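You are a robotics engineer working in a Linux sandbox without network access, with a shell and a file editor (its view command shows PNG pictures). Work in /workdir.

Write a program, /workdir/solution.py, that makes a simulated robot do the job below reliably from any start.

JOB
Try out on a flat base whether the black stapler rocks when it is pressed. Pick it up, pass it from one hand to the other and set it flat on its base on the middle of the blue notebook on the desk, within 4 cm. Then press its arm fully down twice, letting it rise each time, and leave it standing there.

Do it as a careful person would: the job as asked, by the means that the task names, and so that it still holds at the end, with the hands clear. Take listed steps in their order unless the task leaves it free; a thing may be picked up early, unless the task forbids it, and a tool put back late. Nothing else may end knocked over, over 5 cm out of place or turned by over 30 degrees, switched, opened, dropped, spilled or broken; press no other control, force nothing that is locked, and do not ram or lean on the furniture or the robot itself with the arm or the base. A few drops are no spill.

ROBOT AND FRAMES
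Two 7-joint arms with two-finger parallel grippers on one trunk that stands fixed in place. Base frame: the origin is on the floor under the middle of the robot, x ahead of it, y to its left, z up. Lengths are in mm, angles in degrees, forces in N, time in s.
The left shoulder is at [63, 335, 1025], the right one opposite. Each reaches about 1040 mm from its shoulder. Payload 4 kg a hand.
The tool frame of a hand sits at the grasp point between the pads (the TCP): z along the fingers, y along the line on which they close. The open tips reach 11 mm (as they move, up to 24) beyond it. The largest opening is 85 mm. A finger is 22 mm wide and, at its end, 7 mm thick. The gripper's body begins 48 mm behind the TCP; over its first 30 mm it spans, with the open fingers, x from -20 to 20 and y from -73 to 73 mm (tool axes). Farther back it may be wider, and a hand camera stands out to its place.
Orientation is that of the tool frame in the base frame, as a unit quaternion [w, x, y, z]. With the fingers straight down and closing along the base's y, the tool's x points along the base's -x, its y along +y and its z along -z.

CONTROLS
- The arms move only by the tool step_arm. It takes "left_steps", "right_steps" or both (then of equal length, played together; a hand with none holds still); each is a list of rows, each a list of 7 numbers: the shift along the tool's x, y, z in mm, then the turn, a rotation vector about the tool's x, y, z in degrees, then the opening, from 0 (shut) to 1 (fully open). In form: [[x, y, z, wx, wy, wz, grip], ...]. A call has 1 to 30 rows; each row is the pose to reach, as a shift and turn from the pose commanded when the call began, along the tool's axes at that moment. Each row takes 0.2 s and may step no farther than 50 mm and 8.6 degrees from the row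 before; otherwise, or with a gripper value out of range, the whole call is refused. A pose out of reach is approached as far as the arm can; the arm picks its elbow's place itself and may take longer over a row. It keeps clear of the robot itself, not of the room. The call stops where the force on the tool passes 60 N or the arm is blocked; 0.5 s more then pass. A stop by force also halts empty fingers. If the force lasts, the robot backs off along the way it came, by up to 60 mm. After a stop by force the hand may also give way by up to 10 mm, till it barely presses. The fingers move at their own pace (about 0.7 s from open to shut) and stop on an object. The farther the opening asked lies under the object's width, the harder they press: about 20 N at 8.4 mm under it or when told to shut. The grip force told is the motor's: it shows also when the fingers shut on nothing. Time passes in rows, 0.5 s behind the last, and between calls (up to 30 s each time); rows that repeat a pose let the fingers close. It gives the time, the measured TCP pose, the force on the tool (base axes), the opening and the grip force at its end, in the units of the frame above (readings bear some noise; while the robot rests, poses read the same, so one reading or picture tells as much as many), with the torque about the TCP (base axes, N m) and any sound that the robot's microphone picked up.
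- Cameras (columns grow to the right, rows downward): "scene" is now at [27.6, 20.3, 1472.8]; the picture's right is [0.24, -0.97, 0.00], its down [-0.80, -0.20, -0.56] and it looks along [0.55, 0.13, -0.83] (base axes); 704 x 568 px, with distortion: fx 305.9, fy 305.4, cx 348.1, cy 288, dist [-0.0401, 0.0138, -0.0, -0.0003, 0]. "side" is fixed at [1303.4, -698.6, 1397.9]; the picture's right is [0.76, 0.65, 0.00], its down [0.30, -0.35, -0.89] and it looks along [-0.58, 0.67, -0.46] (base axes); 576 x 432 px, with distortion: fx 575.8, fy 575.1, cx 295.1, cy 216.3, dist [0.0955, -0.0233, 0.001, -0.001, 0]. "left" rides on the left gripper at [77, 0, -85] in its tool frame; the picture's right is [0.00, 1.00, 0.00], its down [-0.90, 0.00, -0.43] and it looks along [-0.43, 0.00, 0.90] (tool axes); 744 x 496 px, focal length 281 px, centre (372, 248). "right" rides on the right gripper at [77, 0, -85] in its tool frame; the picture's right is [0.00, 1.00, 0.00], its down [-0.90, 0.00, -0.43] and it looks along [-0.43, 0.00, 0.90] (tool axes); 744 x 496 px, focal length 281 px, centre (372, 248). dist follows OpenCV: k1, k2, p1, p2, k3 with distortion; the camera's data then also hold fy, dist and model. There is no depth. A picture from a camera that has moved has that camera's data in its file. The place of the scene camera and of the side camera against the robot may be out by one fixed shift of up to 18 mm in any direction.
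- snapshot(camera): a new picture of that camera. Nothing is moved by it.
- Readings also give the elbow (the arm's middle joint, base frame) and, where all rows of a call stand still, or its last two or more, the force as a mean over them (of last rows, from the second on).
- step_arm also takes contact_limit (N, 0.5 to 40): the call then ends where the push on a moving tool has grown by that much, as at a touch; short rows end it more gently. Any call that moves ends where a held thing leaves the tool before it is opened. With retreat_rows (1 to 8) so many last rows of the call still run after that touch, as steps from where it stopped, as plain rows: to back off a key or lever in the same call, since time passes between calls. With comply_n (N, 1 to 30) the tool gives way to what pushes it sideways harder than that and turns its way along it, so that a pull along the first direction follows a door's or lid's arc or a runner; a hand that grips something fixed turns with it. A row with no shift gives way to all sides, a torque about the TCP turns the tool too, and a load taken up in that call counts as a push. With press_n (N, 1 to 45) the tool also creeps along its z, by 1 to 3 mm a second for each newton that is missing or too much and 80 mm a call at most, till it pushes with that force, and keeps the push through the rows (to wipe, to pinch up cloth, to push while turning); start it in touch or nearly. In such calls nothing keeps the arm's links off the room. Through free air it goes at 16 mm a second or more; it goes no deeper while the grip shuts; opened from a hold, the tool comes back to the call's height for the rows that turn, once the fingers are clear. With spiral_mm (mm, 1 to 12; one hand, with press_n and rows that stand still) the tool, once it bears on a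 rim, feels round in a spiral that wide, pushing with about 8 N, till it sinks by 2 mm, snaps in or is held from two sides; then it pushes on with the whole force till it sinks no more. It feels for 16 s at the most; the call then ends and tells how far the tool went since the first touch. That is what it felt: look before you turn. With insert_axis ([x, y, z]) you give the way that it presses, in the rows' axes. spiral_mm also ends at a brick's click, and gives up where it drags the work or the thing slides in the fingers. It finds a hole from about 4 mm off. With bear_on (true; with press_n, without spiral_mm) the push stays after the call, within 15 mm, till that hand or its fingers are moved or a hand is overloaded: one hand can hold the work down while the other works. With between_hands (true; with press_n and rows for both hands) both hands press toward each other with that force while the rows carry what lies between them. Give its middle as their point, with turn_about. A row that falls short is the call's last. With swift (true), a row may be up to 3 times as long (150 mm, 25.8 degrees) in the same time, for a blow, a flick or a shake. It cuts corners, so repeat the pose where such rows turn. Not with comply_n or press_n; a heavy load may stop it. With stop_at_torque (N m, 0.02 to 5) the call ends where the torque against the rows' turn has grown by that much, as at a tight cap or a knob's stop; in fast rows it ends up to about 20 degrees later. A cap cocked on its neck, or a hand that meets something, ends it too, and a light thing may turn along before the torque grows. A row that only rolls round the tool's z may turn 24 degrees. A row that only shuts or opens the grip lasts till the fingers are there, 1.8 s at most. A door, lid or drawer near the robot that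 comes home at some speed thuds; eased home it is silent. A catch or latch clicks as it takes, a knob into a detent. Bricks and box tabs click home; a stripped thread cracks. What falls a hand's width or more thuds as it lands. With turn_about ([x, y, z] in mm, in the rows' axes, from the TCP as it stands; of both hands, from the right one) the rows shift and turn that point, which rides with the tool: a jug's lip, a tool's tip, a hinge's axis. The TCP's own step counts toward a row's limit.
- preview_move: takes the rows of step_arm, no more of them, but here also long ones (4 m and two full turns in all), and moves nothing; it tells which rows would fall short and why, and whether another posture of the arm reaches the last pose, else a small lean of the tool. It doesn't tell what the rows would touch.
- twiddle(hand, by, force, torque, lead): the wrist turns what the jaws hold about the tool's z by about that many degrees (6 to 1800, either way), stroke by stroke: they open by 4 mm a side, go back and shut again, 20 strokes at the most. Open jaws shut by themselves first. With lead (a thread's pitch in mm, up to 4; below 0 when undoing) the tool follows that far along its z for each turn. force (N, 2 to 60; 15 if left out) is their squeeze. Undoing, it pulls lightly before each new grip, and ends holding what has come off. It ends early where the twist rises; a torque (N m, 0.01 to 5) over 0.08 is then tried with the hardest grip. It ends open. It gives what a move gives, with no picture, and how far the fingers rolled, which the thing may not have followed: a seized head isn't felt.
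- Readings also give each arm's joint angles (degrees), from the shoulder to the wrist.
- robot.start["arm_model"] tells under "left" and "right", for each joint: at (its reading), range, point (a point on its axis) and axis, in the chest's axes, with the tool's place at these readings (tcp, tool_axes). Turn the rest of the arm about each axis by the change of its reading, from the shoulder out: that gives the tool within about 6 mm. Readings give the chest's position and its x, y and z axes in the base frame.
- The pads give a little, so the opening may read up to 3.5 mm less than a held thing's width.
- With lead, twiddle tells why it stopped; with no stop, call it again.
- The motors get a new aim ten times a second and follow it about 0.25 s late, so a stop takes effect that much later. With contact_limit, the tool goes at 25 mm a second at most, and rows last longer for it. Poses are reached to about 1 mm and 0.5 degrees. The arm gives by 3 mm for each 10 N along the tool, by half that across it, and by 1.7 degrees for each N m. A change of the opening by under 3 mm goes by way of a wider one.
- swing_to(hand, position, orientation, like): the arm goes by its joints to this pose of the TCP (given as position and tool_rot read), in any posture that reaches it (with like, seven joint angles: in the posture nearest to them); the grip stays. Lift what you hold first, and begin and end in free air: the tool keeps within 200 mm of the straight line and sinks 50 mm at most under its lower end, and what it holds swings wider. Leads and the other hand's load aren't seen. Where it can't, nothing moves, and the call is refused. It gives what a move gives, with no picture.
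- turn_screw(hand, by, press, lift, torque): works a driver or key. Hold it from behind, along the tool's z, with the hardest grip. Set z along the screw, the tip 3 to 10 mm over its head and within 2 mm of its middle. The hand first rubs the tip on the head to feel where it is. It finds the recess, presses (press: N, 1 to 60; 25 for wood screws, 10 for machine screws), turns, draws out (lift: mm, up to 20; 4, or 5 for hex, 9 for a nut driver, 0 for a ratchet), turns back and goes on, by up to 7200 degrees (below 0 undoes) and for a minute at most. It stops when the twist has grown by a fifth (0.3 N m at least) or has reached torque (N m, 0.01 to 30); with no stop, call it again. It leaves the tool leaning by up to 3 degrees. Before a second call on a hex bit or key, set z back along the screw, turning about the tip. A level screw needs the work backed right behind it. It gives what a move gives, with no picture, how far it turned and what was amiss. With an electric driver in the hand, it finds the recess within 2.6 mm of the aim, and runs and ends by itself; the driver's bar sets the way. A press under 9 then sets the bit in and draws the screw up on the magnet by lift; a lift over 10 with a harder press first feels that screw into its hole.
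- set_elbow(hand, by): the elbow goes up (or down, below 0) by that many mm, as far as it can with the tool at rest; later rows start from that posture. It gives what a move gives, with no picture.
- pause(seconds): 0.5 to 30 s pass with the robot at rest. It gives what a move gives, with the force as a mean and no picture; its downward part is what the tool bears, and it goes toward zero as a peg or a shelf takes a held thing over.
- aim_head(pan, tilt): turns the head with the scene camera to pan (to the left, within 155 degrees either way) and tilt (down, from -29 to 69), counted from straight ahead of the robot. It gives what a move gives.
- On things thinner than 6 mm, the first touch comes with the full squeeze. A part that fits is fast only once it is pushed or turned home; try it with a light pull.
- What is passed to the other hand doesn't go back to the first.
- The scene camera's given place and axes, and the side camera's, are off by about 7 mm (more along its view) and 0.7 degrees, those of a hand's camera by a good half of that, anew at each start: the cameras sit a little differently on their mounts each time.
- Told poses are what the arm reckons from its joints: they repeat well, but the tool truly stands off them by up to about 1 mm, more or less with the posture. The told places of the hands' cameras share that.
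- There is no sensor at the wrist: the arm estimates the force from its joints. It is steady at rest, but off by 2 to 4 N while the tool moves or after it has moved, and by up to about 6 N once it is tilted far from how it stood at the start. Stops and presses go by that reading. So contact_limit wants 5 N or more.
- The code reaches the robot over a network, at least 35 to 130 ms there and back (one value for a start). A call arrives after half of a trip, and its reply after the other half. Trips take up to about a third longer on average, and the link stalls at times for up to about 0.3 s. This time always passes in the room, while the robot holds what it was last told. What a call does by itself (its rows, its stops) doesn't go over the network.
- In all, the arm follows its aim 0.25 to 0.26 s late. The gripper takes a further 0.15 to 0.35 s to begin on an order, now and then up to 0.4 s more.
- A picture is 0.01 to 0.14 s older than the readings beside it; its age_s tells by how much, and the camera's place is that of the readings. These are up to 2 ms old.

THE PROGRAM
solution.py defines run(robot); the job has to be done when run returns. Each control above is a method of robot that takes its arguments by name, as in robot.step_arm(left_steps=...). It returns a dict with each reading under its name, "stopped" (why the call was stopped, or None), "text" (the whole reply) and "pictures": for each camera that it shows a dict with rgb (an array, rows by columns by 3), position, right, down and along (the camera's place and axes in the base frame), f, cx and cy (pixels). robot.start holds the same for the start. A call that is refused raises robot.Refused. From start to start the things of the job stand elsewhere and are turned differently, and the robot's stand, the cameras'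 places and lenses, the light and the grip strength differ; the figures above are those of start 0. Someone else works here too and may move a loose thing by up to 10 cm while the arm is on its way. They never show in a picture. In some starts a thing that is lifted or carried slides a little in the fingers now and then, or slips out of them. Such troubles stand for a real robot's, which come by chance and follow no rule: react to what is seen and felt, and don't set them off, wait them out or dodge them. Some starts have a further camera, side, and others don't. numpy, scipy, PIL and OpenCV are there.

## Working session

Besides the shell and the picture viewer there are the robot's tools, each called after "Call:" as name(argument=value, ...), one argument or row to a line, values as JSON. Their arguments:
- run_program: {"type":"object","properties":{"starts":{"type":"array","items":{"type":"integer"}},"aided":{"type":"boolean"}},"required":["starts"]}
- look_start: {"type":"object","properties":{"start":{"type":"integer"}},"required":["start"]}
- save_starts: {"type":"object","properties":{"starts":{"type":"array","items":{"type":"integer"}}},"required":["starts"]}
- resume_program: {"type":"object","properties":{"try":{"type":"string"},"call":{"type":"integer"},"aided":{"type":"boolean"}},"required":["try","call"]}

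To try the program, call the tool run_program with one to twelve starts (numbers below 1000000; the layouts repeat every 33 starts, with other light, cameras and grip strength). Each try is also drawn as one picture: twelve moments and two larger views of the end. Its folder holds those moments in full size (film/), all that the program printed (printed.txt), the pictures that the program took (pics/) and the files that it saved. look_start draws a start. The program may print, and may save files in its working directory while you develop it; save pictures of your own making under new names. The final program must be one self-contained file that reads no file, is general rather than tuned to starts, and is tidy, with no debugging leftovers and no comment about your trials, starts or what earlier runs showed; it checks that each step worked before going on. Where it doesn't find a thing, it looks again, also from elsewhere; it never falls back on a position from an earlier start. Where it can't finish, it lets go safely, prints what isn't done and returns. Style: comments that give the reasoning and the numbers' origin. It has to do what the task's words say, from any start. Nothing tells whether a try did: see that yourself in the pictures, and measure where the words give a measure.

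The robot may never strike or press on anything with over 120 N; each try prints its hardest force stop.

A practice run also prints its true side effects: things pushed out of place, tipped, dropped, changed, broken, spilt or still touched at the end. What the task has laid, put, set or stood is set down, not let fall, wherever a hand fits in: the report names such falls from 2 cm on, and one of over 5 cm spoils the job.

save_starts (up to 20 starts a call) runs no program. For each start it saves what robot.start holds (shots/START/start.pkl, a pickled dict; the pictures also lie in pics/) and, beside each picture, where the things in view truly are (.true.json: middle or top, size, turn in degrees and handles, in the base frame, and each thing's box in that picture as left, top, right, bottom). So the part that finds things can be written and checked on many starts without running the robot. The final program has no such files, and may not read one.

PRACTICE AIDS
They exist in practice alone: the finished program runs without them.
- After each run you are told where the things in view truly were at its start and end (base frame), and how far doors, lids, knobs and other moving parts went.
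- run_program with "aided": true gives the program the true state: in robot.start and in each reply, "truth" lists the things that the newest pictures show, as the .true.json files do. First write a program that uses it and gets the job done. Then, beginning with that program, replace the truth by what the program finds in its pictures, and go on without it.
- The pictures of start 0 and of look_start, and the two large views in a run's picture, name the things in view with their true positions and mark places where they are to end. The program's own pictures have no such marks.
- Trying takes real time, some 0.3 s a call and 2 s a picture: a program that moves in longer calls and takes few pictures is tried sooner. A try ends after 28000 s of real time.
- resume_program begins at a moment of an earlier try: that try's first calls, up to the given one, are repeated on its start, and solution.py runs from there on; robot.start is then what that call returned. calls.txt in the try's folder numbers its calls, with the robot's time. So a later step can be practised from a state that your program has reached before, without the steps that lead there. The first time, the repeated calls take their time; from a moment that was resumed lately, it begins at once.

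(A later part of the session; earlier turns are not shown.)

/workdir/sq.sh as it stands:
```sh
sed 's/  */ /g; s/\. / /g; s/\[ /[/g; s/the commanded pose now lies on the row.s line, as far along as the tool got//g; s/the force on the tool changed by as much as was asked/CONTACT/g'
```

```bash
cd /workdir && ls && wc -l src/*.py && cat runs/020_start230/printed.txt | head -50 && cat runs/020_start230/log.txt | sh sq.sh | head -120
```

```text
a1.py
a2.py
a3.py
a4.py
aided.py
build.sh
bundle.pkl
bundle.py
cal1.py
cal2.py
cal3.py
cal4.py
data.py
dev_tail.py
ev.py
ev2.py
ev3.py
ev4.py
ev5.py
ev6.py
ev7.py
ex1.py
ex2.py
ex3.py
final.py
hook_faults.py
hook_tip.py
jj.py
lib0.py
lk.py
lk2.py
mont.py
opt.log
opt.py
ov.py
padmounts.pkl
pics
pm2.pkl
runs
shots
solution.py
sq.sh
src
src_v011
start0
su.sh
summ.py
t1.py
t2.py
t3.py
v1.py
v2.py
v3.py
v4.py
vis.py
viz
   76 src/10_geometry.py
   70 src/20_shapes.py
  162 src/30_vision.py
   80 src/40_finding.py
  156 src/50_robot.py
  335 src/60_job.py
  879 total
Setback: the stapler is no longer where it was.
Setback: the fingers met something on their way round the stapler.
Setback: the fingers met something on their way round the stapler.
Setback: the fingers met something on their way round the stapler.
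Setback: the fingers met something on their way round the stapler.
Setback: the fingers met something on their way round the stapler.
Setback: the fingers met something on their way round the stapler.
Setback: the fingers met something on their way round the stapler.
Setback: the fingers met something on their way round the stapler.
Setback: the fingers met something on their way round the stapler.
Not done: passing the stapler to the other hand, setting it on the middle of the notebook, pressing it twice.
elbow 419 low scores [0.16, 0.48, 0.48]
2 step_ l 430 250 1060 -180 0 0 | F 0 -1 0 w 85.2 | j -7 11 -23 92 4 78 163 | e 139 346 1438 
3 step_ r 430 -250 1060 180 0 0 | F -1 -1 0 w 85.2 | j -39 25 -76 92 25 82 142 | e 188 -448 1408 
12 swing l 470 260 1100 -12 0 -38 | F 0 0 -1 w 85.2 | j 2 -10 -4 117 -8 35 10 | e -13 338 1439 
19 swing r 470 -260 1100 12 0 -38 | F -2 0 0 w 85.2 | j 3 -10 -4 118 -7 35 10 | e -13 -339 1439 
== survey
20 step_ l 470 261 1100 -12 0 -38 | F 0 0 -1 w 85.2 | j 2 -10 -4 118 -7 34 10 | e -14 338 1439 
21 step_ r 470 -259 1101 12 0 -38 | F -1 1 0 w 85.2 | j 3 -10 -4 118 -7 35 10 | e -14 -339 1439 
 find_notebook [850.1, -363.7, 760.0, 26.9, -0.1, 0.2]
 follow 0.58 [929.6, -70.5, 759.5, 173.3, 0.1, -0.0] d [-0.4, 0.5, -0.2, -0.1, 0.0, -0.0]
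 find_stapler [929.6, -70.5, 759.5, 173.3, 0.1, -0.0]
== pick_up
35 step_ r 469 -281 1100 12 0 -38 | F -1 0 -1 w 85.2 | j 3 -11 1 118 -10 35 16 | e -18 -339 1438 
37 step_ l 564 181 1043 -10 0 -42 | F -1 -1 -1 w 75.3 | j 14 8 -6 115 26 17 -32 | e 115 322 1442 
39 step_ l 657 100 986 -9 0 -47 | F -1 0 0 w 75.3 | j 40 26 18 105 46 7 -61 | e 208 213 1401 
40 step_ l 752 19 929 -8 0 -51 | F 0 1 0 w 75.3 | j 46 46 25 87 41 5 -67 | e 275 118 1318 
42 step_ l 845 -59 872 -7 0 -55 | F -2 1 -1 w 75.3 | j 42 64 21 59 42 14 -72 | e 343 78 1207 
 follow 0.59 [926.6, -70.4, 759.7, 173.7, 0.1, -0.0] d [2.9, 0.2, 0.2, 0.4, 0.0, -0.0]
45 step_ l 842 -61 832 -6 0 -55 | F 1 0 0 w 75.3 | j 45 68 27 60 41 10 -77 | e 339 55 1178 
 follow 0.16 [951.2, -102.7, 763.3, 174.6, 13.1, 6.4] d [-28.0, 29.3, 3.6, 0.9, 13.0, 6.5]
Setback: the stapler is no longer where it was.
== back_off
46 step_ l 842 -61 832 -6 0 -55 | F 1 0 0 w 75.3 | j 45 68 27 60 41 10 -77 | e 339 55 1178 
48 step_ l 793 -56 886 -6 0 -55 | F 1 -1 -1 w 75.3 | j 52 59 32 72 40 8 -78 | e 289 47 1236 
== survey
50 step_ l 712 23 939 -8 0 -51 | F 0 0 -1 w 85.2 | j 54 43 34 95 43 1 -73 | e 234 101 1332 
52 step_ l 631 102 994 -9 0 -47 | F 1 -2 0 w 85.2 | j 46 23 24 109 47 6 -64 | e 182 212 1410 
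53 step_ l 550 180 1046 -11 0 -42 | F 0 0 0 w 85.2 | j 18 6 -3 116 25 18 -32 | e 101 322 1444 
55 step_ l 470 260 1100 -12 0 -38 | F 0 -2 -1 w 85.2 | j 12 -10 4 118 -4 34 6 | e -12 350 1439 
56 step_ r 470 -260 1101 12 0 -38 | F -2 -1 -1 w 85.2 | j 2 -10 -4 118 -7 34 9 | e -15 -339 1439 
 find_notebook [849.2, -360.5, 760.2, 27.0, -0.0, 0.2]
 follow 0.50 [1010.7, -99.0, 759.6, 175.8, -0.0, 0.1] d [0.5, 1.0, -0.2, -0.3, 0.0, 0.1]
 find_stapler [1010.7, -99.0, 759.6, 175.8, -0.0, 0.1]
== pick_up
67 step_ l 561 193 1052 -10 -9 -42 | F -1 0 0 w 75.3 | j 14 6 2 116 -21 16 13 | e 102 325 1443 
69 step_ l 652 126 1004 -9 -18 -47 | F -1 -2 -1 w 75.3 | j 0 24 -20 109 -38 -1 24 | e 228 335 1411 
70 step_ l 743 61 956 -7 -27 -51 | F -1 -1 -2 w 75.3 | j -2 43 -32 97 -34 -14 20 | e 345 346 1334 
73 set_e l 743 60 955 -7 -27 -51 | F 0 -2 -2 w 75.3 | j 10 40 -14 97 5 -12 -27 | e 324 292 1351 
75 step_ l 834 -5 907 -6 -36 -56 | F 0 -2 0 w 75.3 | j 15 56 -12 79 4 -16 -33 | e 396 246 1263 
77 step_ l 924 -71 859 -4 -45 -60 | F 0 -1 -1 w 75.3 | j 20 74 -10 50 -3 -14 -36 | e 441 194 1141 
 follow 0.50 [1006.0, -100.2, 758.7, 175.6, 0.3, -0.0] d [4.6, 1.5, -0.9, -0.2, 0.3, -0.1]
79 step_ l 920 -72 818 -5 -45 -60 | F 0 -2 -3 w 75.3 | j 20 78 -12 50 0 -17 -36 | e 449 196 1113 
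 follow 0.48 [1007.1, -100.9, 757.8, 176.0, 0.6, -0.0] d [-1.1, 0.6, -1.0, 0.4, 0.3, -0.0]
83 step_ l 964 -94 801 -4 -45 -59 | F 0 -2 1 w 75.3 | j 23 89 -9 25 -4 -2 -37 | e 449 171 1034 stopped in row 13 (left hand): CONTACT;  
Setback: the fingers met something on their way round the stapler.
== back_off
84 step_ l 964 -94 802 -4 -46 -60 | F -1 -2 2 w 75.3 | j 23 89 -9 25 -3 -3 -37 | e 450 172 1034 
86 step_ l 913 -69 840 -4 -46 -60 | F 0 -2 -1 w 75.3 | j 20 75 -12 54 -2 -18 -36 | e 443 198 1137 
== survey
88 step_ l 825 -3 892 -6 -37 -56 | F 1 -1 -1 w 85.2 | j 14 56 -12 82 3 -20 -32 | e 400 248 1258 
89 step_ l 736 62 944 -7 -27 -51 | F 0 -1 -1 w 85.2 | j 10 40 -13 99 7 -14 -29 | e 326 290 1349 
92 step_ l 648 128 996 -9 -18 -47 | F 0 0 -1 w 85.2 | j 1 24 -19 111 12 -2 -26 | e 229 333 1410 
93 step_ l 559 194 1048 -10 -9 -43 | F 1 -1 -1 w 85.2 | j -26 9 -43 116 7 14 -13 | e 112 363 1441 
95 step_ l 470 260 1100 -12 0 -38 | F 1 1 0 w 85.2 | j -46 -13 -40 117 -29 39 32 | e -15 264 1434 
96 step_ r 470 -260 1100 12 0 -38 | F -2 1 -1 w 85.2 | j 3 -10 -4 118 -7 34 10 | e -15 -339 1439 
 find_notebook [849.5, -365.7, 760.5, 26.8, -0.3, 0.2]
 follow 0.50 [1011.9, -101.9, 760.1, 175.7, -0.0, 0.1] d [-0.4, -0.5, 0.0, 0.3, -0.0, 0.0]
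 find_stapler [1011.9, -101.9, 760.1, 175.7, -0.0, 0.1]
== pick_up
108 step_ l 561 194 1052 -11 -9 -42 | F 0 -2 -1 w 75.3 | j -32 10 -49 115 10 16 -15 | e 114 372 1440 
110 step_ l 653 128 1004 -9 -18 -47 | F 0 0 -1 w 75.3 | j 0 24 -20 109 18 -1 -32 | e 228 336 1411 
113 step_ l 743 59 955 -7 -27 -51 | F 0 -1 -1 w 75.3 | j 11 39 -11 97 12 -11 -34 | e 321 284 1352 
114 step_ l 834 -7 907 -6 -36 -55 | F 0 -1 -1 w 75.3 | j 16 56 -10 79 6 -16 -37 | e 395 240 1264 
116 step_ l 925 -74 859 -5 -45 -60 | F -1 -2 -1 w 75.3 | j 21 74 -9 50 0 -13 -39 | e 440 190 1140 
 follow 0.51 [1007.0, -101.1, 759.2, 175.7, 0.3, 0.0] d [5.0, -0.4, -0.9, -0.0, 0.3, -0.1]
118 step_ l 921 -73 818 -4 -45 -60 | F 0 -1 -1 w 75.3 | j 21 78 -9 49 -1 -16 -39 | e 445 186 1114 
 follow 0.48 [1007.9, -101.7, 757.9, 176.0, 0.6, 0.0] d [-1.0, 0.5, -1.2, 0.3, 0.3, 0.0]
122 step_ l 969 -96 801 -4 -45 -60 | F 0 -1 1 w 75.3 | j 24 91 -7 20 -2 1 -40 | e 448 167 1020 stopped in row 13 (left hand): CONTACT;  
Setback: the fingers met something on their way round the stapler.
== back_off
123 step_ l 970 -96 801 -4 -45 -60 | F 0 -2 0 w 75.3 | j 24 91 -7 20 -2 0 -39 | e 448 167 1020 
125 step_ l 919 -72 841 -4 -45 -60 | F 1 -1 -2 w 75.3 | j 21 75 -9 52 -2 -15 -39 | e 441 189 1134 
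== survey
126 step_ l 829 -6 894 -5 -36 -55 | F 0 -2 -1 w 85.2 | j 16 56 -10 80 3 -18 -35 | e 396 237 1260 
129 step_ l 740 60 946 -7 -27 -51 | F 0 -2 -2 w 85.2 | j 11 40 -12 98 9 -13 -31 | e 325 284 1348 
131 step_ l 649 127 997 -9 -18 -47 | F 1 -1 -2 w 85.2 | j 2 24 -17 110 14 -2 -28 | e 228 329 1411 
132 step_ l 560 194 1048 -10 -9 -43 | F -1 -1 -2 w 85.2 | j -27 9 -43 116 8 14 -14 | e 113 364 1441 
134 step_ l 470 260 1100 -12 0 -38 | F 1 -2 -1 w 85.2 | j -47 -14 -42 117 -30 40 33 | e -15 259 1433 
135 step_ r 470 -260 1100 12 0 -38 | F -1 -1 -1 w 85.2 | j 3 -10 -4 118 -7 34 10 | e -14 -339 1439 
 find_notebook [850.9, -366.7, 760.4, 26.8, -0.3, 0.2]
 follow 0.49 [1014.7, -103.9, 760.0, 176.0, 0.0, 0.1] d [-0.7, 0.8, -0.0, -0.3, 0.0, 0.1]
 find_stapler [1014.7, -103.9, 760.0, 176.0, 0.0, 0.1]
== pick_up
146 step_ l 561 193 1052 -10 -9 -42 | F 1 -2 -1 w 75.3 | j -31 10 -49 115 13 16 -19 | e 115 372 1440 
148 step_ l 653 125 1004 -9 -18 -47 | F -1 0 0 w 75.3 | j 2 24 -18 109 22 0 -36 | e 228 331 1411 
150 step_ l 744 58 955 -8 -27 -51 | F 0 -1 -2 w 75.3 | j 12 39 -10 97 15 -12 -38 | e 321 280 1351 
151 step_ l 837 -9 907 -6 -36 -56 | F -1 -2 0 w 75.3 | j 17 56 -8 78 8 -16 -40 | e 393 231 1263 
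153 step_ l 928 -77 858 -4 -45 -60 | F 0 -2 -2 w 75.3 | j 22 75 -7 48 1 -12 -43 | e 438 183 1137 
 follow 0.51 [1008.4, -102.7, 759.1, 175.9, 0.3, 0.1] d [6.4, -0.7, -0.9, -0.1, 0.3, -0.1]
155 step_ l 922 -75 819 -4 -45 -60 | F 0 -2 -1 w 75.3 | j 24 78 -3 49 2 -16 -48 | e 439 171 1115 
 follow 0.50 [1009.2, -103.2, 758.1, 176.3, 0.6, 0.1] d [-0.8, 0.4, -1.0, 0.4, 0.3, 0.0]
159 step_ l 965 -96 802 -4 -45 -60 | F 0 -1 0 w 75.3 | j 24 90 -6 23 5 -2 -48 | e 448 166 1029 stopped in row 13 (left hand): CONTACT;  
Setback: the fingers met something on their way round the stapler.
== back_off
160 step_ l 965 -96 802 -4 -45 -60 | F 0 -2 2 w 74.7 | j 24 89 -6 24 5 -2 -48 | e 448 167 1031 
163 step_ l 914 -72 840 -4 -46 -60 | F 0 -1 -1 w 75.3 | j 23 74 -4 53 2 -17 -47 | e 435 177 1138 
== survey
165 step_ l 827 -5 892 -6 -37 -56 | F 0 -2 0 w 85.2 | j 18 56 -6 81 9 -20 -43 | e 393 228 1260 
167 step_ l 736 60 944 -7 -27 -51 | F 1 -1 -1 w 85.2 | j 13 40 -8 100 15 -15 -39 | e 321 274 1350 
168 step_ l 648 127 996 -9 -18 -47 | F 0 -1 -1 w 85.2 | j 3 24 -16 111 22 -3 -37 | e 227 327 1411 
170 step_ l 559 194 1048 -10 -9 -43 | F 1 -1 0 w 85.2 | j -34 11 -53 116 20 15 -25 | e 117 378 1439 
173 step_ l 471 260 1102 -12 0 -38 | F 1 -2 0 w 85.2 | j -112 15 -129 116 21 37 -14 | e 8 419 1433 
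179 swing l 470 260 1100 -12 0 -38 | F 0 -1 -1 w 85.2 | j 1 -10 -5 118 -7 34 10 | e -14 337 1439 
180 step_ r 470 -260 1100 12 0 -38 | F -1 0 -1 w 85.2 | j 3 -10 -4 118 -7 34 10 | e -14 -339 1439 
 find_notebook [849.9, -362.8, 760.1, 27.0, -0.1, 0.2]
 follow 0.50 [1012.3, -101.7, 759.6, 175.8, 0.0, 0.2] d [1.9, -1.4, -0.1, 0.2, 0.0, 0.1]
 find_stapler [1012.3, -101.7, 759.6, 175.8, 0.0, 0.2]
== pick_up
192 step_ l 562 193 1052 -10 -9 -42 | F 0 -1 0 w 75.3 | j 4 6 -8 116 -18 16 10 | e 104 332 1443 
194 step_ l 652 127 1003 -9 -18 -47 | F 0 -1 -2 w 75.3 | j 1 24 -19 109 -27 0 13 | e 227 333 1411 
195 step_ l 743 58 955 -8 -27 -51 | F 0 -2 0 w 75.3 | j 1 42 -27 97 -26 -13 10 | e 340 330 1339 
197 step_ l 835 -7 907 -6 -36 -56 | F 0 -1 -1 w 75.3 | j 5 60 -32 78 -24 -19 8 | e 422 306 1238 
200 set_e l 835 -7 908 -6 -36 -56 | F 1 -2 0 w 75.3 | j 16 56 -10 79 5 -17 -37 | e 394 238 1264 
201 step_ l 926 -74 859 -5 -45 -60 | F -1 -1 -1 w 75.3 | j 21 74 -9 49 0 -13 -39 | e 440 191 1138 
 follow 0.55 [1009.5, -103.6, 758.8, 176.1, 0.3, 0.1] d [2.7, 2.2, -0.9, 0.3, 0.3, -0.1]
203 step_ l 923 -76 818 -4 -45 -60 | F 0 -2 -1 w 75.3 | j 22 78 -9 48 -1 -16 -39 | e 445 184 1110 
 follow 0.49 [1009.7, -103.8, 757.9, 176.3, 0.6, 0.1] d [-0.1, 0.2, -0.9, 0.2, 0.3, 0.0]
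207 step_ l 964 -97 801 -4 -45 -60 | F 0 -2 2 w 75.3 | j 24 89 -6 24 -4 -2 -39 | e 447 165 1031 stopped in row 13 (left hand): CONTACT;  
Setback: the fingers met something on their way round the stapler.
== back_off
208 step_ l 964 -97 801 -4 -45 -60 | F -1 -2 3 w 74.7 | j 24 89 -6 24 -4 -2 -39 | e 447 165 1031 
```

```bash
cd /workdir && cat src/50_robot.py
```

```text
# ------------------------------------------------------------------ the robot

DOWN = np.diag([1.0, -1, -1, 1])   # the tool with its fingers down and its camera ahead
UPPER_ARM, FOREARM, HAND = 420.8, 314.3, 309.5   # lengths, from the arm model
WIDE, OPEN, SHUT = 85, 75, 0       # openings; OPEN leaves 20 mm on each side of the cap
EASY_POSTURE = [0, 10, 0, 100, 0, 45, 0]   # elbow up, wrist bent down, nothing twisted


class Setback(Exception):
    """A step didn't work; another attempt may."""


class Rig:
    """The robot's controls in terms of poses."""

    def __init__(self, robot):
        self.robot, self.now = robot, robot.start
        self.opening = dict.fromkeys(SIDE, WIDE)
        self.mount = {}       # how each hand's camera sits, once that is gauged
        self.carrier = None   # the hand that should be holding the stapler
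        self.missed = []      # places of the wrist that an arm didn't get to

    def tool(self, hand):
        pose = frame(*self.now[hand + "_position"])
        pose[:3, :3] = Rotation.from_quat(np.roll(self.now[hand + "_tool_rot"], -1)).as_matrix()
        return pose

    def holds(self, hand):
        """The stapler reads 35 mm across its cap, and about 45 from base to cap at the hinge."""
        return self.opening[hand] == SHUT and 25 < self.now[hand + "_width"] < 55

    def shoulder(self, hand):
        points = self.robot.start["arm_model"][hand]["point"]
        return np.add(self.robot.start["chest position"], [*points[0][:2], points[1][2]])

    def strain(self, hand, tools):
        """How awkward these tool poses are for the arm with its elbow up; 0 is at ease."""
        along, arm = tools[..., :3, 2], wrist(tools) - self.shoulder(hand)
        stretch, out = norm(arm, axis=-1), unit(arm)
        aside = unit(np.cross([0, 0, 1], out))
        # The arm ends at 730 mm from shoulder to wrist, and its last joint at 175 degrees.
        cost = (over(stretch, 695) / 10) ** 2 + 20 * over(stretch, 726)
        spin = np.abs(facing(tools) - np.degrees(np.arctan2(out[..., 1], out[..., 0])))
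        cost += (over(spin, 110) / 12) ** 2
        # A wrist that isn't bent down or aside is near the posture where it flips over.
        cos = np.clip((stretch ** 2 + FOREARM ** 2 - UPPER_ARM ** 2) / (2 * stretch * FOREARM), -1, 1)
        under_forearm = np.cross(aside, out) * cos[..., None] - out * np.sqrt(1 - cos ** 2)[..., None]
        bend = (along * under_forearm).sum(-1) + 0.6 * np.abs((along * aside).sum(-1))
        cost += (over(0.3, bend) / 0.1) ** 2
        # A wall may stand close on the arm's own side, and on the far side is the other arm.
        outboard = SIDE[hand] * arm[..., 1]
        cost += (over(outboard, 40) / 40) ** 2 + (over(-outboard, 400) / 80) ** 2
        return cost + sum(over(150, norm(wrist(tools) - place, axis=-1)) / 10 for place in self.missed)

    def glide(self, hand, goal, mm, **limits):
        """One straight call at mm a row. Tells whether the hand met something."""
        for _ in range(2):   # word of a lost load also ends a call, of either hand
            step = step_between(self.tool(hand), goal)
            count = min(int(max(norm(step[:3]) / mm, norm(step[3:]) / 6)) + 1, 30)
            rows = [[*(step * (k + 1) / count).tolist(), self.opening[hand] / WIDE] for k in range(count)]
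            self.now = self.robot.step_arm(**{hand + "_steps": rows}, **limits)
            if self.carrier and not self.holds(self.carrier):
                self.carrier = None
                raise Setback("the stapler slipped out of the fingers")
            if "left the tool" not in (self.now["stopped"] or ""):
                break
        return bool(self.now["stopped"])

    def move(self, hand, goal, mm=30):
        """Go through free air in legs of up to 150 mm and 30 degrees.

        Blending the headings, and not taking the shortest turn, keeps the last joint
        off its ends. Between the legs the elbow is kept from swinging out to a wall.
        """
        for _ in range(15):
            start, end = numbers(self.tool(hand) @ DOWN), numbers(goal @ DOWN)
            legs = int(max(norm((end - start)[:3]) / 150, norm((end - start)[3:]) / 30)) + 1
            if self.glide(hand, frame(*(start + (end - start) / legs)) @ DOWN, mm):
                raise Setback(f"the {hand} arm was stopped: {self.now['stopped']}")
            self.tuck_elbow(hand)
            if legs == 1:
                break
        if not near(self.tool(hand), goal, 10, 5):
            self.missed.append(wrist(goal))
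            raise Setback(f"the {hand} arm fell short of its goal")

    def make_room(self, hand, goal):
        """Move the idle hand outward, to 250 mm beside this hand's wrist, or as far as is safe."""
        idle = OTHER[hand]
        pose = self.tool(idle)
        aside = min(SIDE[idle] * wrist(goal)[1] + 250, 440)
        if aside > SIDE[idle] * pose[1, 3] + 20:
            pose[1, 3] = SIDE[idle] * aside
            self.move(idle, pose)

    def tuck_elbow(self, hand):
        """Raise an elbow that has drifted outward from over the line from shoulder to wrist."""
        outward = SIDE[hand] * unit(np.cross([0, 0, 1], wrist(self.tool(hand)) - self.shoulder(hand)))
        if (self.now[hand + "_elbow"] - self.shoulder(hand)) @ outward > 90:
            self.now = self.robot.set_elbow(hand=hand, by=100)

    def untwist(self, hand, goal):
        """Swing an arm whose joints are far from their easy posture to a goal in free air."""
        if np.abs(np.subtract(self.now[hand + "_joint angles"], EASY_POSTURE)).max() > 70:
            turn = np.roll(Rotation.from_matrix(goal[:3, :3]).as_quat(), 1)
            self.now = self.robot.swing_to(hand=hand, position=goal[:3, 3].tolist(),
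                                           orientation=turn.tolist(), like=EASY_POSTURE)

    def grip(self, hand, opening):
        self.opening[hand] = opening
        self.glide(hand, self.tool(hand), 1)

    def upward_force(self, hand):
        self.now = self.robot.pause(seconds=0.5)
        return self.now[hand + "_ft_force"][2]

    def picture(self, hand):
        return self.robot.snapshot(camera=hand)["pictures"][hand]

    def look(self):
        parts = [placed(self.tool(hand), part)
                 for hand in SIDE for part in hand_parts(self.now[hand + "_width"])]
        return [View(self.picture(hand), self.mount[hand], parts) for hand in SIDE]

    def get_ready(self):
        """Swing both hands round so that their cameras ride on top, and gauge the cameras."""
        for hand in SIDE:   # first to free air before the shoulders, as the swing is wide
            pose = self.tool(hand)
            pose[:3, 3] = 430, SIDE[hand] * 250, DESK + 300
            self.opening[hand] = WIDE
            if self.glide(hand, pose, 35):
                raise Setback(f"the {hand} arm was stopped: {self.now['stopped']}")
        for hand in SIDE:
            self.untwist(hand, lookout(hand))
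        self.mount = {hand: camera_mount(self.picture(hand), self.tool(hand)) for hand in SIDE}


def wrist(tools):
    return backed(tools, HAND)[..., :3, 3]


def facing(tools):
    """The heading that the tool's camera side faces."""
    return np.degrees(np.arctan2(tools[..., 0, 1], -tools[..., 1, 1]))


# Poses that overlook the desk from above all that stands on it, as x, distance from the
# robot's middle, height, turn inward and lean forward.
LOOKOUTS = ((470, 260, 340, 12, 38), (590, 190, 320, 15, 28), (520, 330, 380, 0, 25))


def lookout(hand, number=0):
    x, aside, height, inward, lean = LOOKOUTS[number]
    return frame(x, SIDE[hand] * aside, DESK + height, -SIDE[hand] * inward, 0, -lean) @ DOWN
```

```bash
cd /workdir && cat src/60_job.py
```

```text
# -------------------------------------------------------------------- the job

CARRY = 65      # height of the carried base: low, yet well over the small things on the desk
ATTEMPTS = 10


def grasp_on_cap(x, lean, roll=0):
    """The tool's pose in the stapler's frame, with its pads on the cap's flanks at x.

    The hand leans out over the nearer end, which leaves the other end free. Its camera
    faces the stapler's middle, or away from it where lean is negative.
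    """
    height = np.interp(x, (-25, 35, 55), (46, 38, 33))   # the flanks' lower edge
    return frame(x, 0, height, np.where((x > 0) != (lean < 0), 180, 0), roll, -lean) @ DOWN


class Job:
    def __init__(self, robot):
        self.rig = Rig(robot)
        self.stapler = self.notebook = None   # their poses when last seen
        self.home = None     # where the stapler stood at first
        self.hand = None     # the hand whose turn it is
        self.grasp = None    # the carrier's pose in the stapler's frame
        self.front = np.inf  # the nearest x known to be over the desk
        self.passed = self.set_down = self.pressed = False
        self.rocking = []    # degrees by which the base tilted, for each full press

    # ---- looking

    def survey(self):
        """Find both things from above, from other lookouts too if need be."""
        stapler = notebook = None
        for number in range(len(LOOKOUTS)):
            for hand in SIDE:
                self.rig.opening[hand] = WIDE
                self.rig.move(hand, lookout(hand, number))
                self.rig.untwist(hand, lookout(hand, number))
            views = self.rig.look()
            notebook = find_notebook(views) if notebook is None else notebook
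            stapler = find_stapler(views, notebook) if stapler is None else stapler
            if stapler is not None and notebook is not None:
                self.stapler, self.notebook = stapler, notebook
                self.front = min(self.front, placed(stapler, STAPLER.parts[0])[:, 0].min(),
                                 placed(notebook, NOTEBOOK.parts[0])[:, 0].min())
                return
        raise Setback(f"the {'stapler' if stapler is None else 'notebook'} is nowhere to be seen")

    def watch(self):
        """Measure the stapler anew, in the hand or where it stood, and give the views."""
        carrier, views = self.rig.carrier, self.rig.look()
        expected = self.rig.tool(carrier) @ inv(self.grasp) if carrier else self.stapler
        score, pose = follow(views, expected, held=bool(carrier))
        if score < (IN_HAND if carrier else FOLLOWED):
            raise Setback("the stapler is no longer where it was")
        self.stapler = pose
        if carrier:
            self.grasp = inv(pose) @ self.rig.tool(carrier)
        return views

    def watch_notebook(self):
        """Measure both things; the free hand looks from elsewhere if the notebook is hidden."""
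        for number in range(len(LOOKOUTS)):
            if number:
                self.rig.move(OTHER[self.hand], lookout(OTHER[self.hand], number))
            views = self.watch()
            notebook = find_notebook(views)
            if notebook is not None:
                self.notebook = notebook
                return views
        raise Setback("the notebook is out of sight")

    def off_middle(self):
        return norm((self.stapler - self.notebook)[:2, 3])

    def stands_on_middle(self):
        """40 mm are allowed, less 12 for errors. There it either stands flat or has tipped over."""
        return self.off_middle() < 28 and tilt(self.stapler) < 20

    # ---- the steps

    def seize(self, hand, grasp):
        """Slide the open fingers over the cap, and shut them once it is seen between them."""
        rig = self.rig
        rig.move(hand, backed(self.stapler @ grasp, 60), 20)
        self.watch()
        for _ in range(3):
            if rig.glide(hand, self.stapler @ grasp, 5, contact_limit=8):
                raise Setback("the fingers met something on their way round the stapler")
            self.watch()
            if near(rig.tool(hand), self.stapler @ grasp, 7, 12):
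                rig.grip(hand, SHUT)
                break
        if not rig.holds(hand):
            raise Setback("the fingers got no hold of the stapler")
        self.grasp = inv(self.stapler) @ rig.tool(hand)
        rig.carrier = hand

    def lift(self, grasp):
        rig, hand = self.rig, self.hand
        rig.make_room(hand, backed(self.stapler @ grasp, 60))
        rig.opening[hand] = OPEN
        rig.move(hand, raised(backed(self.stapler @ grasp, 60), 40))
        self.watch()
        self.seize(hand, grasp)
        rig.move(hand, raised(rig.tool(hand), DESK + CARRY - self.stapler[2, 3]), 10)
        self.watch()

    def pick_up(self):
        rig, hand = self.rig, self.hand
        x, lean, roll = grid((-36, 36), (-12, *range(30, 61, 5)), range(-45, 46, 5))
        grasps = grasp_on_cap(x, lean, roll)
        tools = self.stapler @ grasps
        # A square grip leaning 40 degrees is best; it may roll where the reach needs that.
        cost = rig.strain(hand, tools) + rig.strain(hand, backed(tools, 60))
        cost += (roll / 8) ** 2 * np.where(x > 0, 1.5, 1) + np.where(lean > 0, ((lean - 40) / 20) ** 2, 1)
        # The end on the hand's own side needs the least turning afterwards.
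        cost += 2 * (1 - np.sign(x) * self.stapler[1, 0] * SIDE[hand])
        self.lift(grasps[cost.argmin()])

    def stand_up(self):
        """Take a stapler that fell on its side to a clear spot, and roll it onto its base."""
        rig, hand = self.rig, self.hand
        up = np.sign(self.stapler[2, 1])   # which flank is on top
        # Base and cap are gripped beside the hinge, where that doesn't press the arm home.
        flip, lean, heading = grid((0, 180), (0, 15, 30), range(0, 360, 15))
        grasps = frame(51, up * FLANK, 23, 0, -up * 90) @ frame(0, 0, 0, flip, 0, -lean) @ DOWN
        clear_spot = raised(self.notebook, NOTEBOOK_TOP) if self.passed else self.home
        goals = raised(frame(*clear_spot[:3, 3], heading, up * 90), FLANK) @ grasps
        cost = rig.strain(hand, raised(self.stapler @ grasps, 100)) + rig.strain(hand, raised(goals, 100))
        best = np.argmin(cost + (lean / 15) ** 2 + (facing(goals) / 30) ** 2)
        self.lift(grasps[best])
        rig.move(hand, raised(goals[best], 25), 20)
        self.watch()
        self.put_down()

        # The shut tips' edge (7 mm aside) bears on the flank 13 mm from the base, a slant at
        # which neither they nor the stapler slide. It follows an arc about the base's lower
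        # edge, 5 mm tighter than the stapler is wide, past the 55 degrees at which it tips.
        rig.grip(hand, SHUT)
        self.watch()
        tips, pivot = self.stapler @ grasps[best], self.stapler @ frame(51, -up * FLANK, 0)
        for angle, radius in ((0, 55), (0, 32), (20, 32), (40, 32), (60, 32), (70, 70), (30, 140)):
            tips[:3, 3] = placed(pivot @ frame(0, 0, -7, 0, -up * angle), (0, up * radius, 13))
            rig.glide(hand, backed(tips, tip_reach(0)), 3 if radius < 50 else 8)

    def free_end(self):
        """The taker's grasp: 76 mm along and leaning 52 degrees, the hands clear each other."""
        held_at = self.grasp[0, 3]
        return grasp_on_cap(-np.sign(held_at) * np.clip(76 - abs(held_at), 32, 55), 52)

    def hand_over(self):
        rig, giver, taker = self.rig, self.hand, OTHER[self.hand]
        # The stapler is held out crosswise, low over the desk between the two things'
        # places, so that it lands safely if it slips.
        depth, y, skew, roll = grid((40, 70, 100), range(-200, 251, 25), range(-30, 31, 10), range(-45, 46, 5))
        crosswise = np.sign(self.grasp[0, 3]) * SIDE[giver] * 90
        offers = frame(self.front + depth, y, DESK + CARRY + 40, crosswise + skew, roll) @ frame(z=-40)
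        between = (self.stapler[1, 3] + self.notebook[1, 3]) / 2
        cost = (roll / 10) ** 2 + (skew / 25) ** 2 + ((y - between) / 120) ** 2 + ((depth - 100) / 40) ** 2
        # Falling on the notebook's edge would tip it over.
        cost += (over(190, norm((offers - self.notebook)[:, :2, 3], axis=1)) / 40) ** 2
        for hand, tools in ((giver, offers @ self.grasp), (taker, offers @ self.free_end())):
            cost += rig.strain(hand, tools) + rig.strain(hand, backed(tools, 70))
        offer = offers[cost.argmin()]

        rig.move(giver, offer @ self.grasp, 20)
        rig.opening[taker] = OPEN
        rig.move(taker, backed(offer @ self.free_end(), 90))
        self.watch()
        self.seize(taker, self.free_end())
        rig.grip(giver, OPEN)
        self.passed, self.hand = True, taker   # it never goes back to the giver
        rig.move(giver, backed(rig.tool(giver), 70), 15)
        self.watch()
        rig.move(giver, lookout(giver))

    def set_on_notebook(self):
        rig, hand = self.rig, self.hand
        headings = np.arange(-180, 180, 5)

        def tool_over_middle(heading, height):
            return frame(*self.notebook[:2, 3], DESK + NOTEBOOK_TOP + height, heading) @ self.grasp

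        # Turned 60 degrees inward, the hand shows the stapler's side to the other camera.
        # Its wrist stays over the front of the desk, as tall things stand farther back.
        tools = tool_over_middle(headings, 0)
        cost = (rig.strain(hand, tools) + ((facing(tools) + SIDE[hand] * 60) / 20) ** 2
                + (over(wrist(tools)[:, 0], self.front + 80) / 20) ** 2)
        heading = headings[cost.argmin()]

        for _ in range(4):
            rig.move(hand, tool_over_middle(heading, 25), 20)
            self.watch_notebook()
            if self.off_middle() < 20:
                break
        else:
            raise Setback("the notebook doesn't stay under the stapler")
        rig.move(hand, tool_over_middle(heading, 12), 10)
        self.put_down()
        self.watch()
        if not self.stands_on_middle():
            raise Setback("the stapler didn't come to stand on the notebook's middle")
        self.set_down = True

    def put_down(self):
        """Lower the stapler onto what is under it, let go and leave upward."""
        rig, hand = self.rig, self.hand
        held = rig.tool(hand) @ inv(self.grasp)
        corners = placed(held, np.vstack(STAPLER.parts))
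        floor = DESK + NOTEBOOK_TOP * over_notebook(self.notebook, corners)
        self.stapler = raised(held, (floor - corners[:, 2]).max())
        # The arm's spring is too soft for a sure touch, so the way down is also limited:
        # 4 mm more than is seen seats the base without pressing the arm.
        rig.glide(hand, raised(self.stapler @ self.grasp, -4), 1.5, contact_limit=6)
        rig.carrier = None
        rig.grip(hand, OPEN)
        rig.glide(hand, raised(backed(rig.tool(hand), 20), 90), 15)

    def standing(self):
        """The stapler's pose, set level under its cap, which is the part seen best."""
        x, y, _ = placed(self.stapler, [0, 0, 45])
        return frame(x, y, DESK + NOTEBOOK_TOP, numbers(self.stapler)[3])

    def press(self, touch):
        """Press the arm to its stop, see how the base stands meanwhile, and lift off."""
        rig, hand, rest = self.rig, self.hand, self.standing()
        way = rest[:3, :3] @ unit(np.array([-0.2, 0, -1]))   # the touched spot's arc about the hinge
        rig.move(hand, frame(*-12 * way) @ rest @ touch, 10)
        idle = rig.upward_force(hand)
        # The spring gives with 3 to 6 N over 15 mm, so 12 N can only be the stop. The
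        # robot's own arm yields about 1 mm a newton, so the way asked for is longer.
        asked = 0
        for step in (12 + 28, 4, 4, 4):
            rig.glide(hand, frame(*step * way) @ rig.tool(hand), 2.5)
            asked += step
            force = rig.upward_force(hand) - idle
            if force > 12:
                break
        sunk = (rig.tool(hand) - rest @ touch)[:3, 3] @ way
        _, pressed = fit(rig.look(), PRESSED_STAPLER, rest, ROCKING)
        rig.glide(hand, frame(*-(asked + 25) * way) @ rig.tool(hand), 5)
        if force <= 12 or not 11 < sunk < 24:
            raise Setback("the stapler's arm wasn't felt at its stop")
        self.rocking.append(tilt(pressed))

    def press_twice(self):
        rig, hand = self.rig, self.hand
        # The shut tips' edge (11 mm aside, 24 ahead of the TCP) meets the crown of the cap
        # well within the base, with the hand leaning along the stapler, not across it.
        heading, lean = grid(range(0, 360, 15), range(10, 56, 5))
        touches = frame(-42, 0, 57, heading, 0, -lean) @ DOWN @ frame(11, 0, -24)
        tools = self.standing() @ touches
        cost = (rig.strain(hand, tools) + (lean / 30) ** 2 + 30 * np.abs(np.sin(np.radians(heading)))
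                + ((facing(tools) + SIDE[hand] * 50) / 50) ** 2)
        touch = touches[cost.argmin()]

        rig.opening[hand] = SHUT
        rig.move(hand, raised(self.standing() @ touch, 70))
        while True:
            views = self.watch_notebook()
            if not self.stands_on_middle():
                raise Setback("the stapler no longer stands on the notebook's middle")
            up, down = (fit(views, shape, self.standing(), ROCKING)[0] for shape in (STAPLER, PRESSED_STAPLER))
            if down > 1.1 * up:
                raise Setback("the stapler's arm hasn't risen")
            if len(self.rocking) == 2:
                break
            self.press(touch)
        self.pressed = True
        rig.move(hand, raised(rig.tool(hand), 50))

    # ---- the whole

    def attempt(self):
        """Do whatever is still to do, beginning and ending with a look at the desk."""
        if not self.rig.mount:
            self.rig.get_ready()
        self.survey()
        if not (self.set_down and self.stands_on_middle()):
            self.set_down, self.pressed, self.rocking = False, False, []
            if self.hand is None:   # the hand on the notebook's side is to get it second
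                self.hand = "left" if self.stapler[1, 3] > self.notebook[1, 3] else "right"
                self.home = self.stapler
            if lying(self.stapler):
                self.stand_up()
                self.survey()
            if lying(self.stapler):
                raise Setback("the stapler still lies on its side")
            self.pick_up()
            if not self.passed:
                self.hand_over()
            self.set_on_notebook()
        if not self.pressed:
            self.press_twice()
            self.survey()
        if not self.stands_on_middle():
            raise Setback("the stapler has left the notebook's middle")

    def back_off(self):
        """Draw an empty hand back; set down what a hand still holds, and leave it."""
        rig = self.rig
        rig.carrier = None
        if self.hand and rig.holds(OTHER[self.hand]) and not rig.holds(self.hand):
            self.passed, self.hand = True, OTHER[self.hand]
        loaded = self.hand and rig.holds(self.hand)
        for hand in SIDE:
            if rig.tool(hand)[2, 3] < DESK + 200 and not (loaded and hand == self.hand):
                rig.grip(hand, OPEN)
                rig.glide(hand, raised(backed(rig.tool(hand), 60), 20), 15)
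        if loaded:
            self.put_down()

    def undone(self):
        steps = {"passing the stapler to the other hand": self.passed,
                 "setting it on the middle of the notebook": self.set_down and self.stands_on_middle(),
                 "pressing it twice": self.pressed}
        return [step for step, done in steps.items() if not done] or ["the last check"]


def run(robot):
    job = Job(robot)
    for _ in range(ATTEMPTS):
        try:
            job.attempt()
        except (Setback, robot.Refused) as trouble:
            print(f"Setback: {trouble}.")
            job.back_off()
            continue
        # Tilts are seen to about 2 degrees.
        print(f"Done: the stapler stands {job.off_middle():.0f} mm from the notebook's middle, and",
              "rocked" if max(job.rocking) > 4 else "wasn't seen to rock", "when pressed.")
        return
    print("Not done:", ", ".join(job.undone()) + ".")
```

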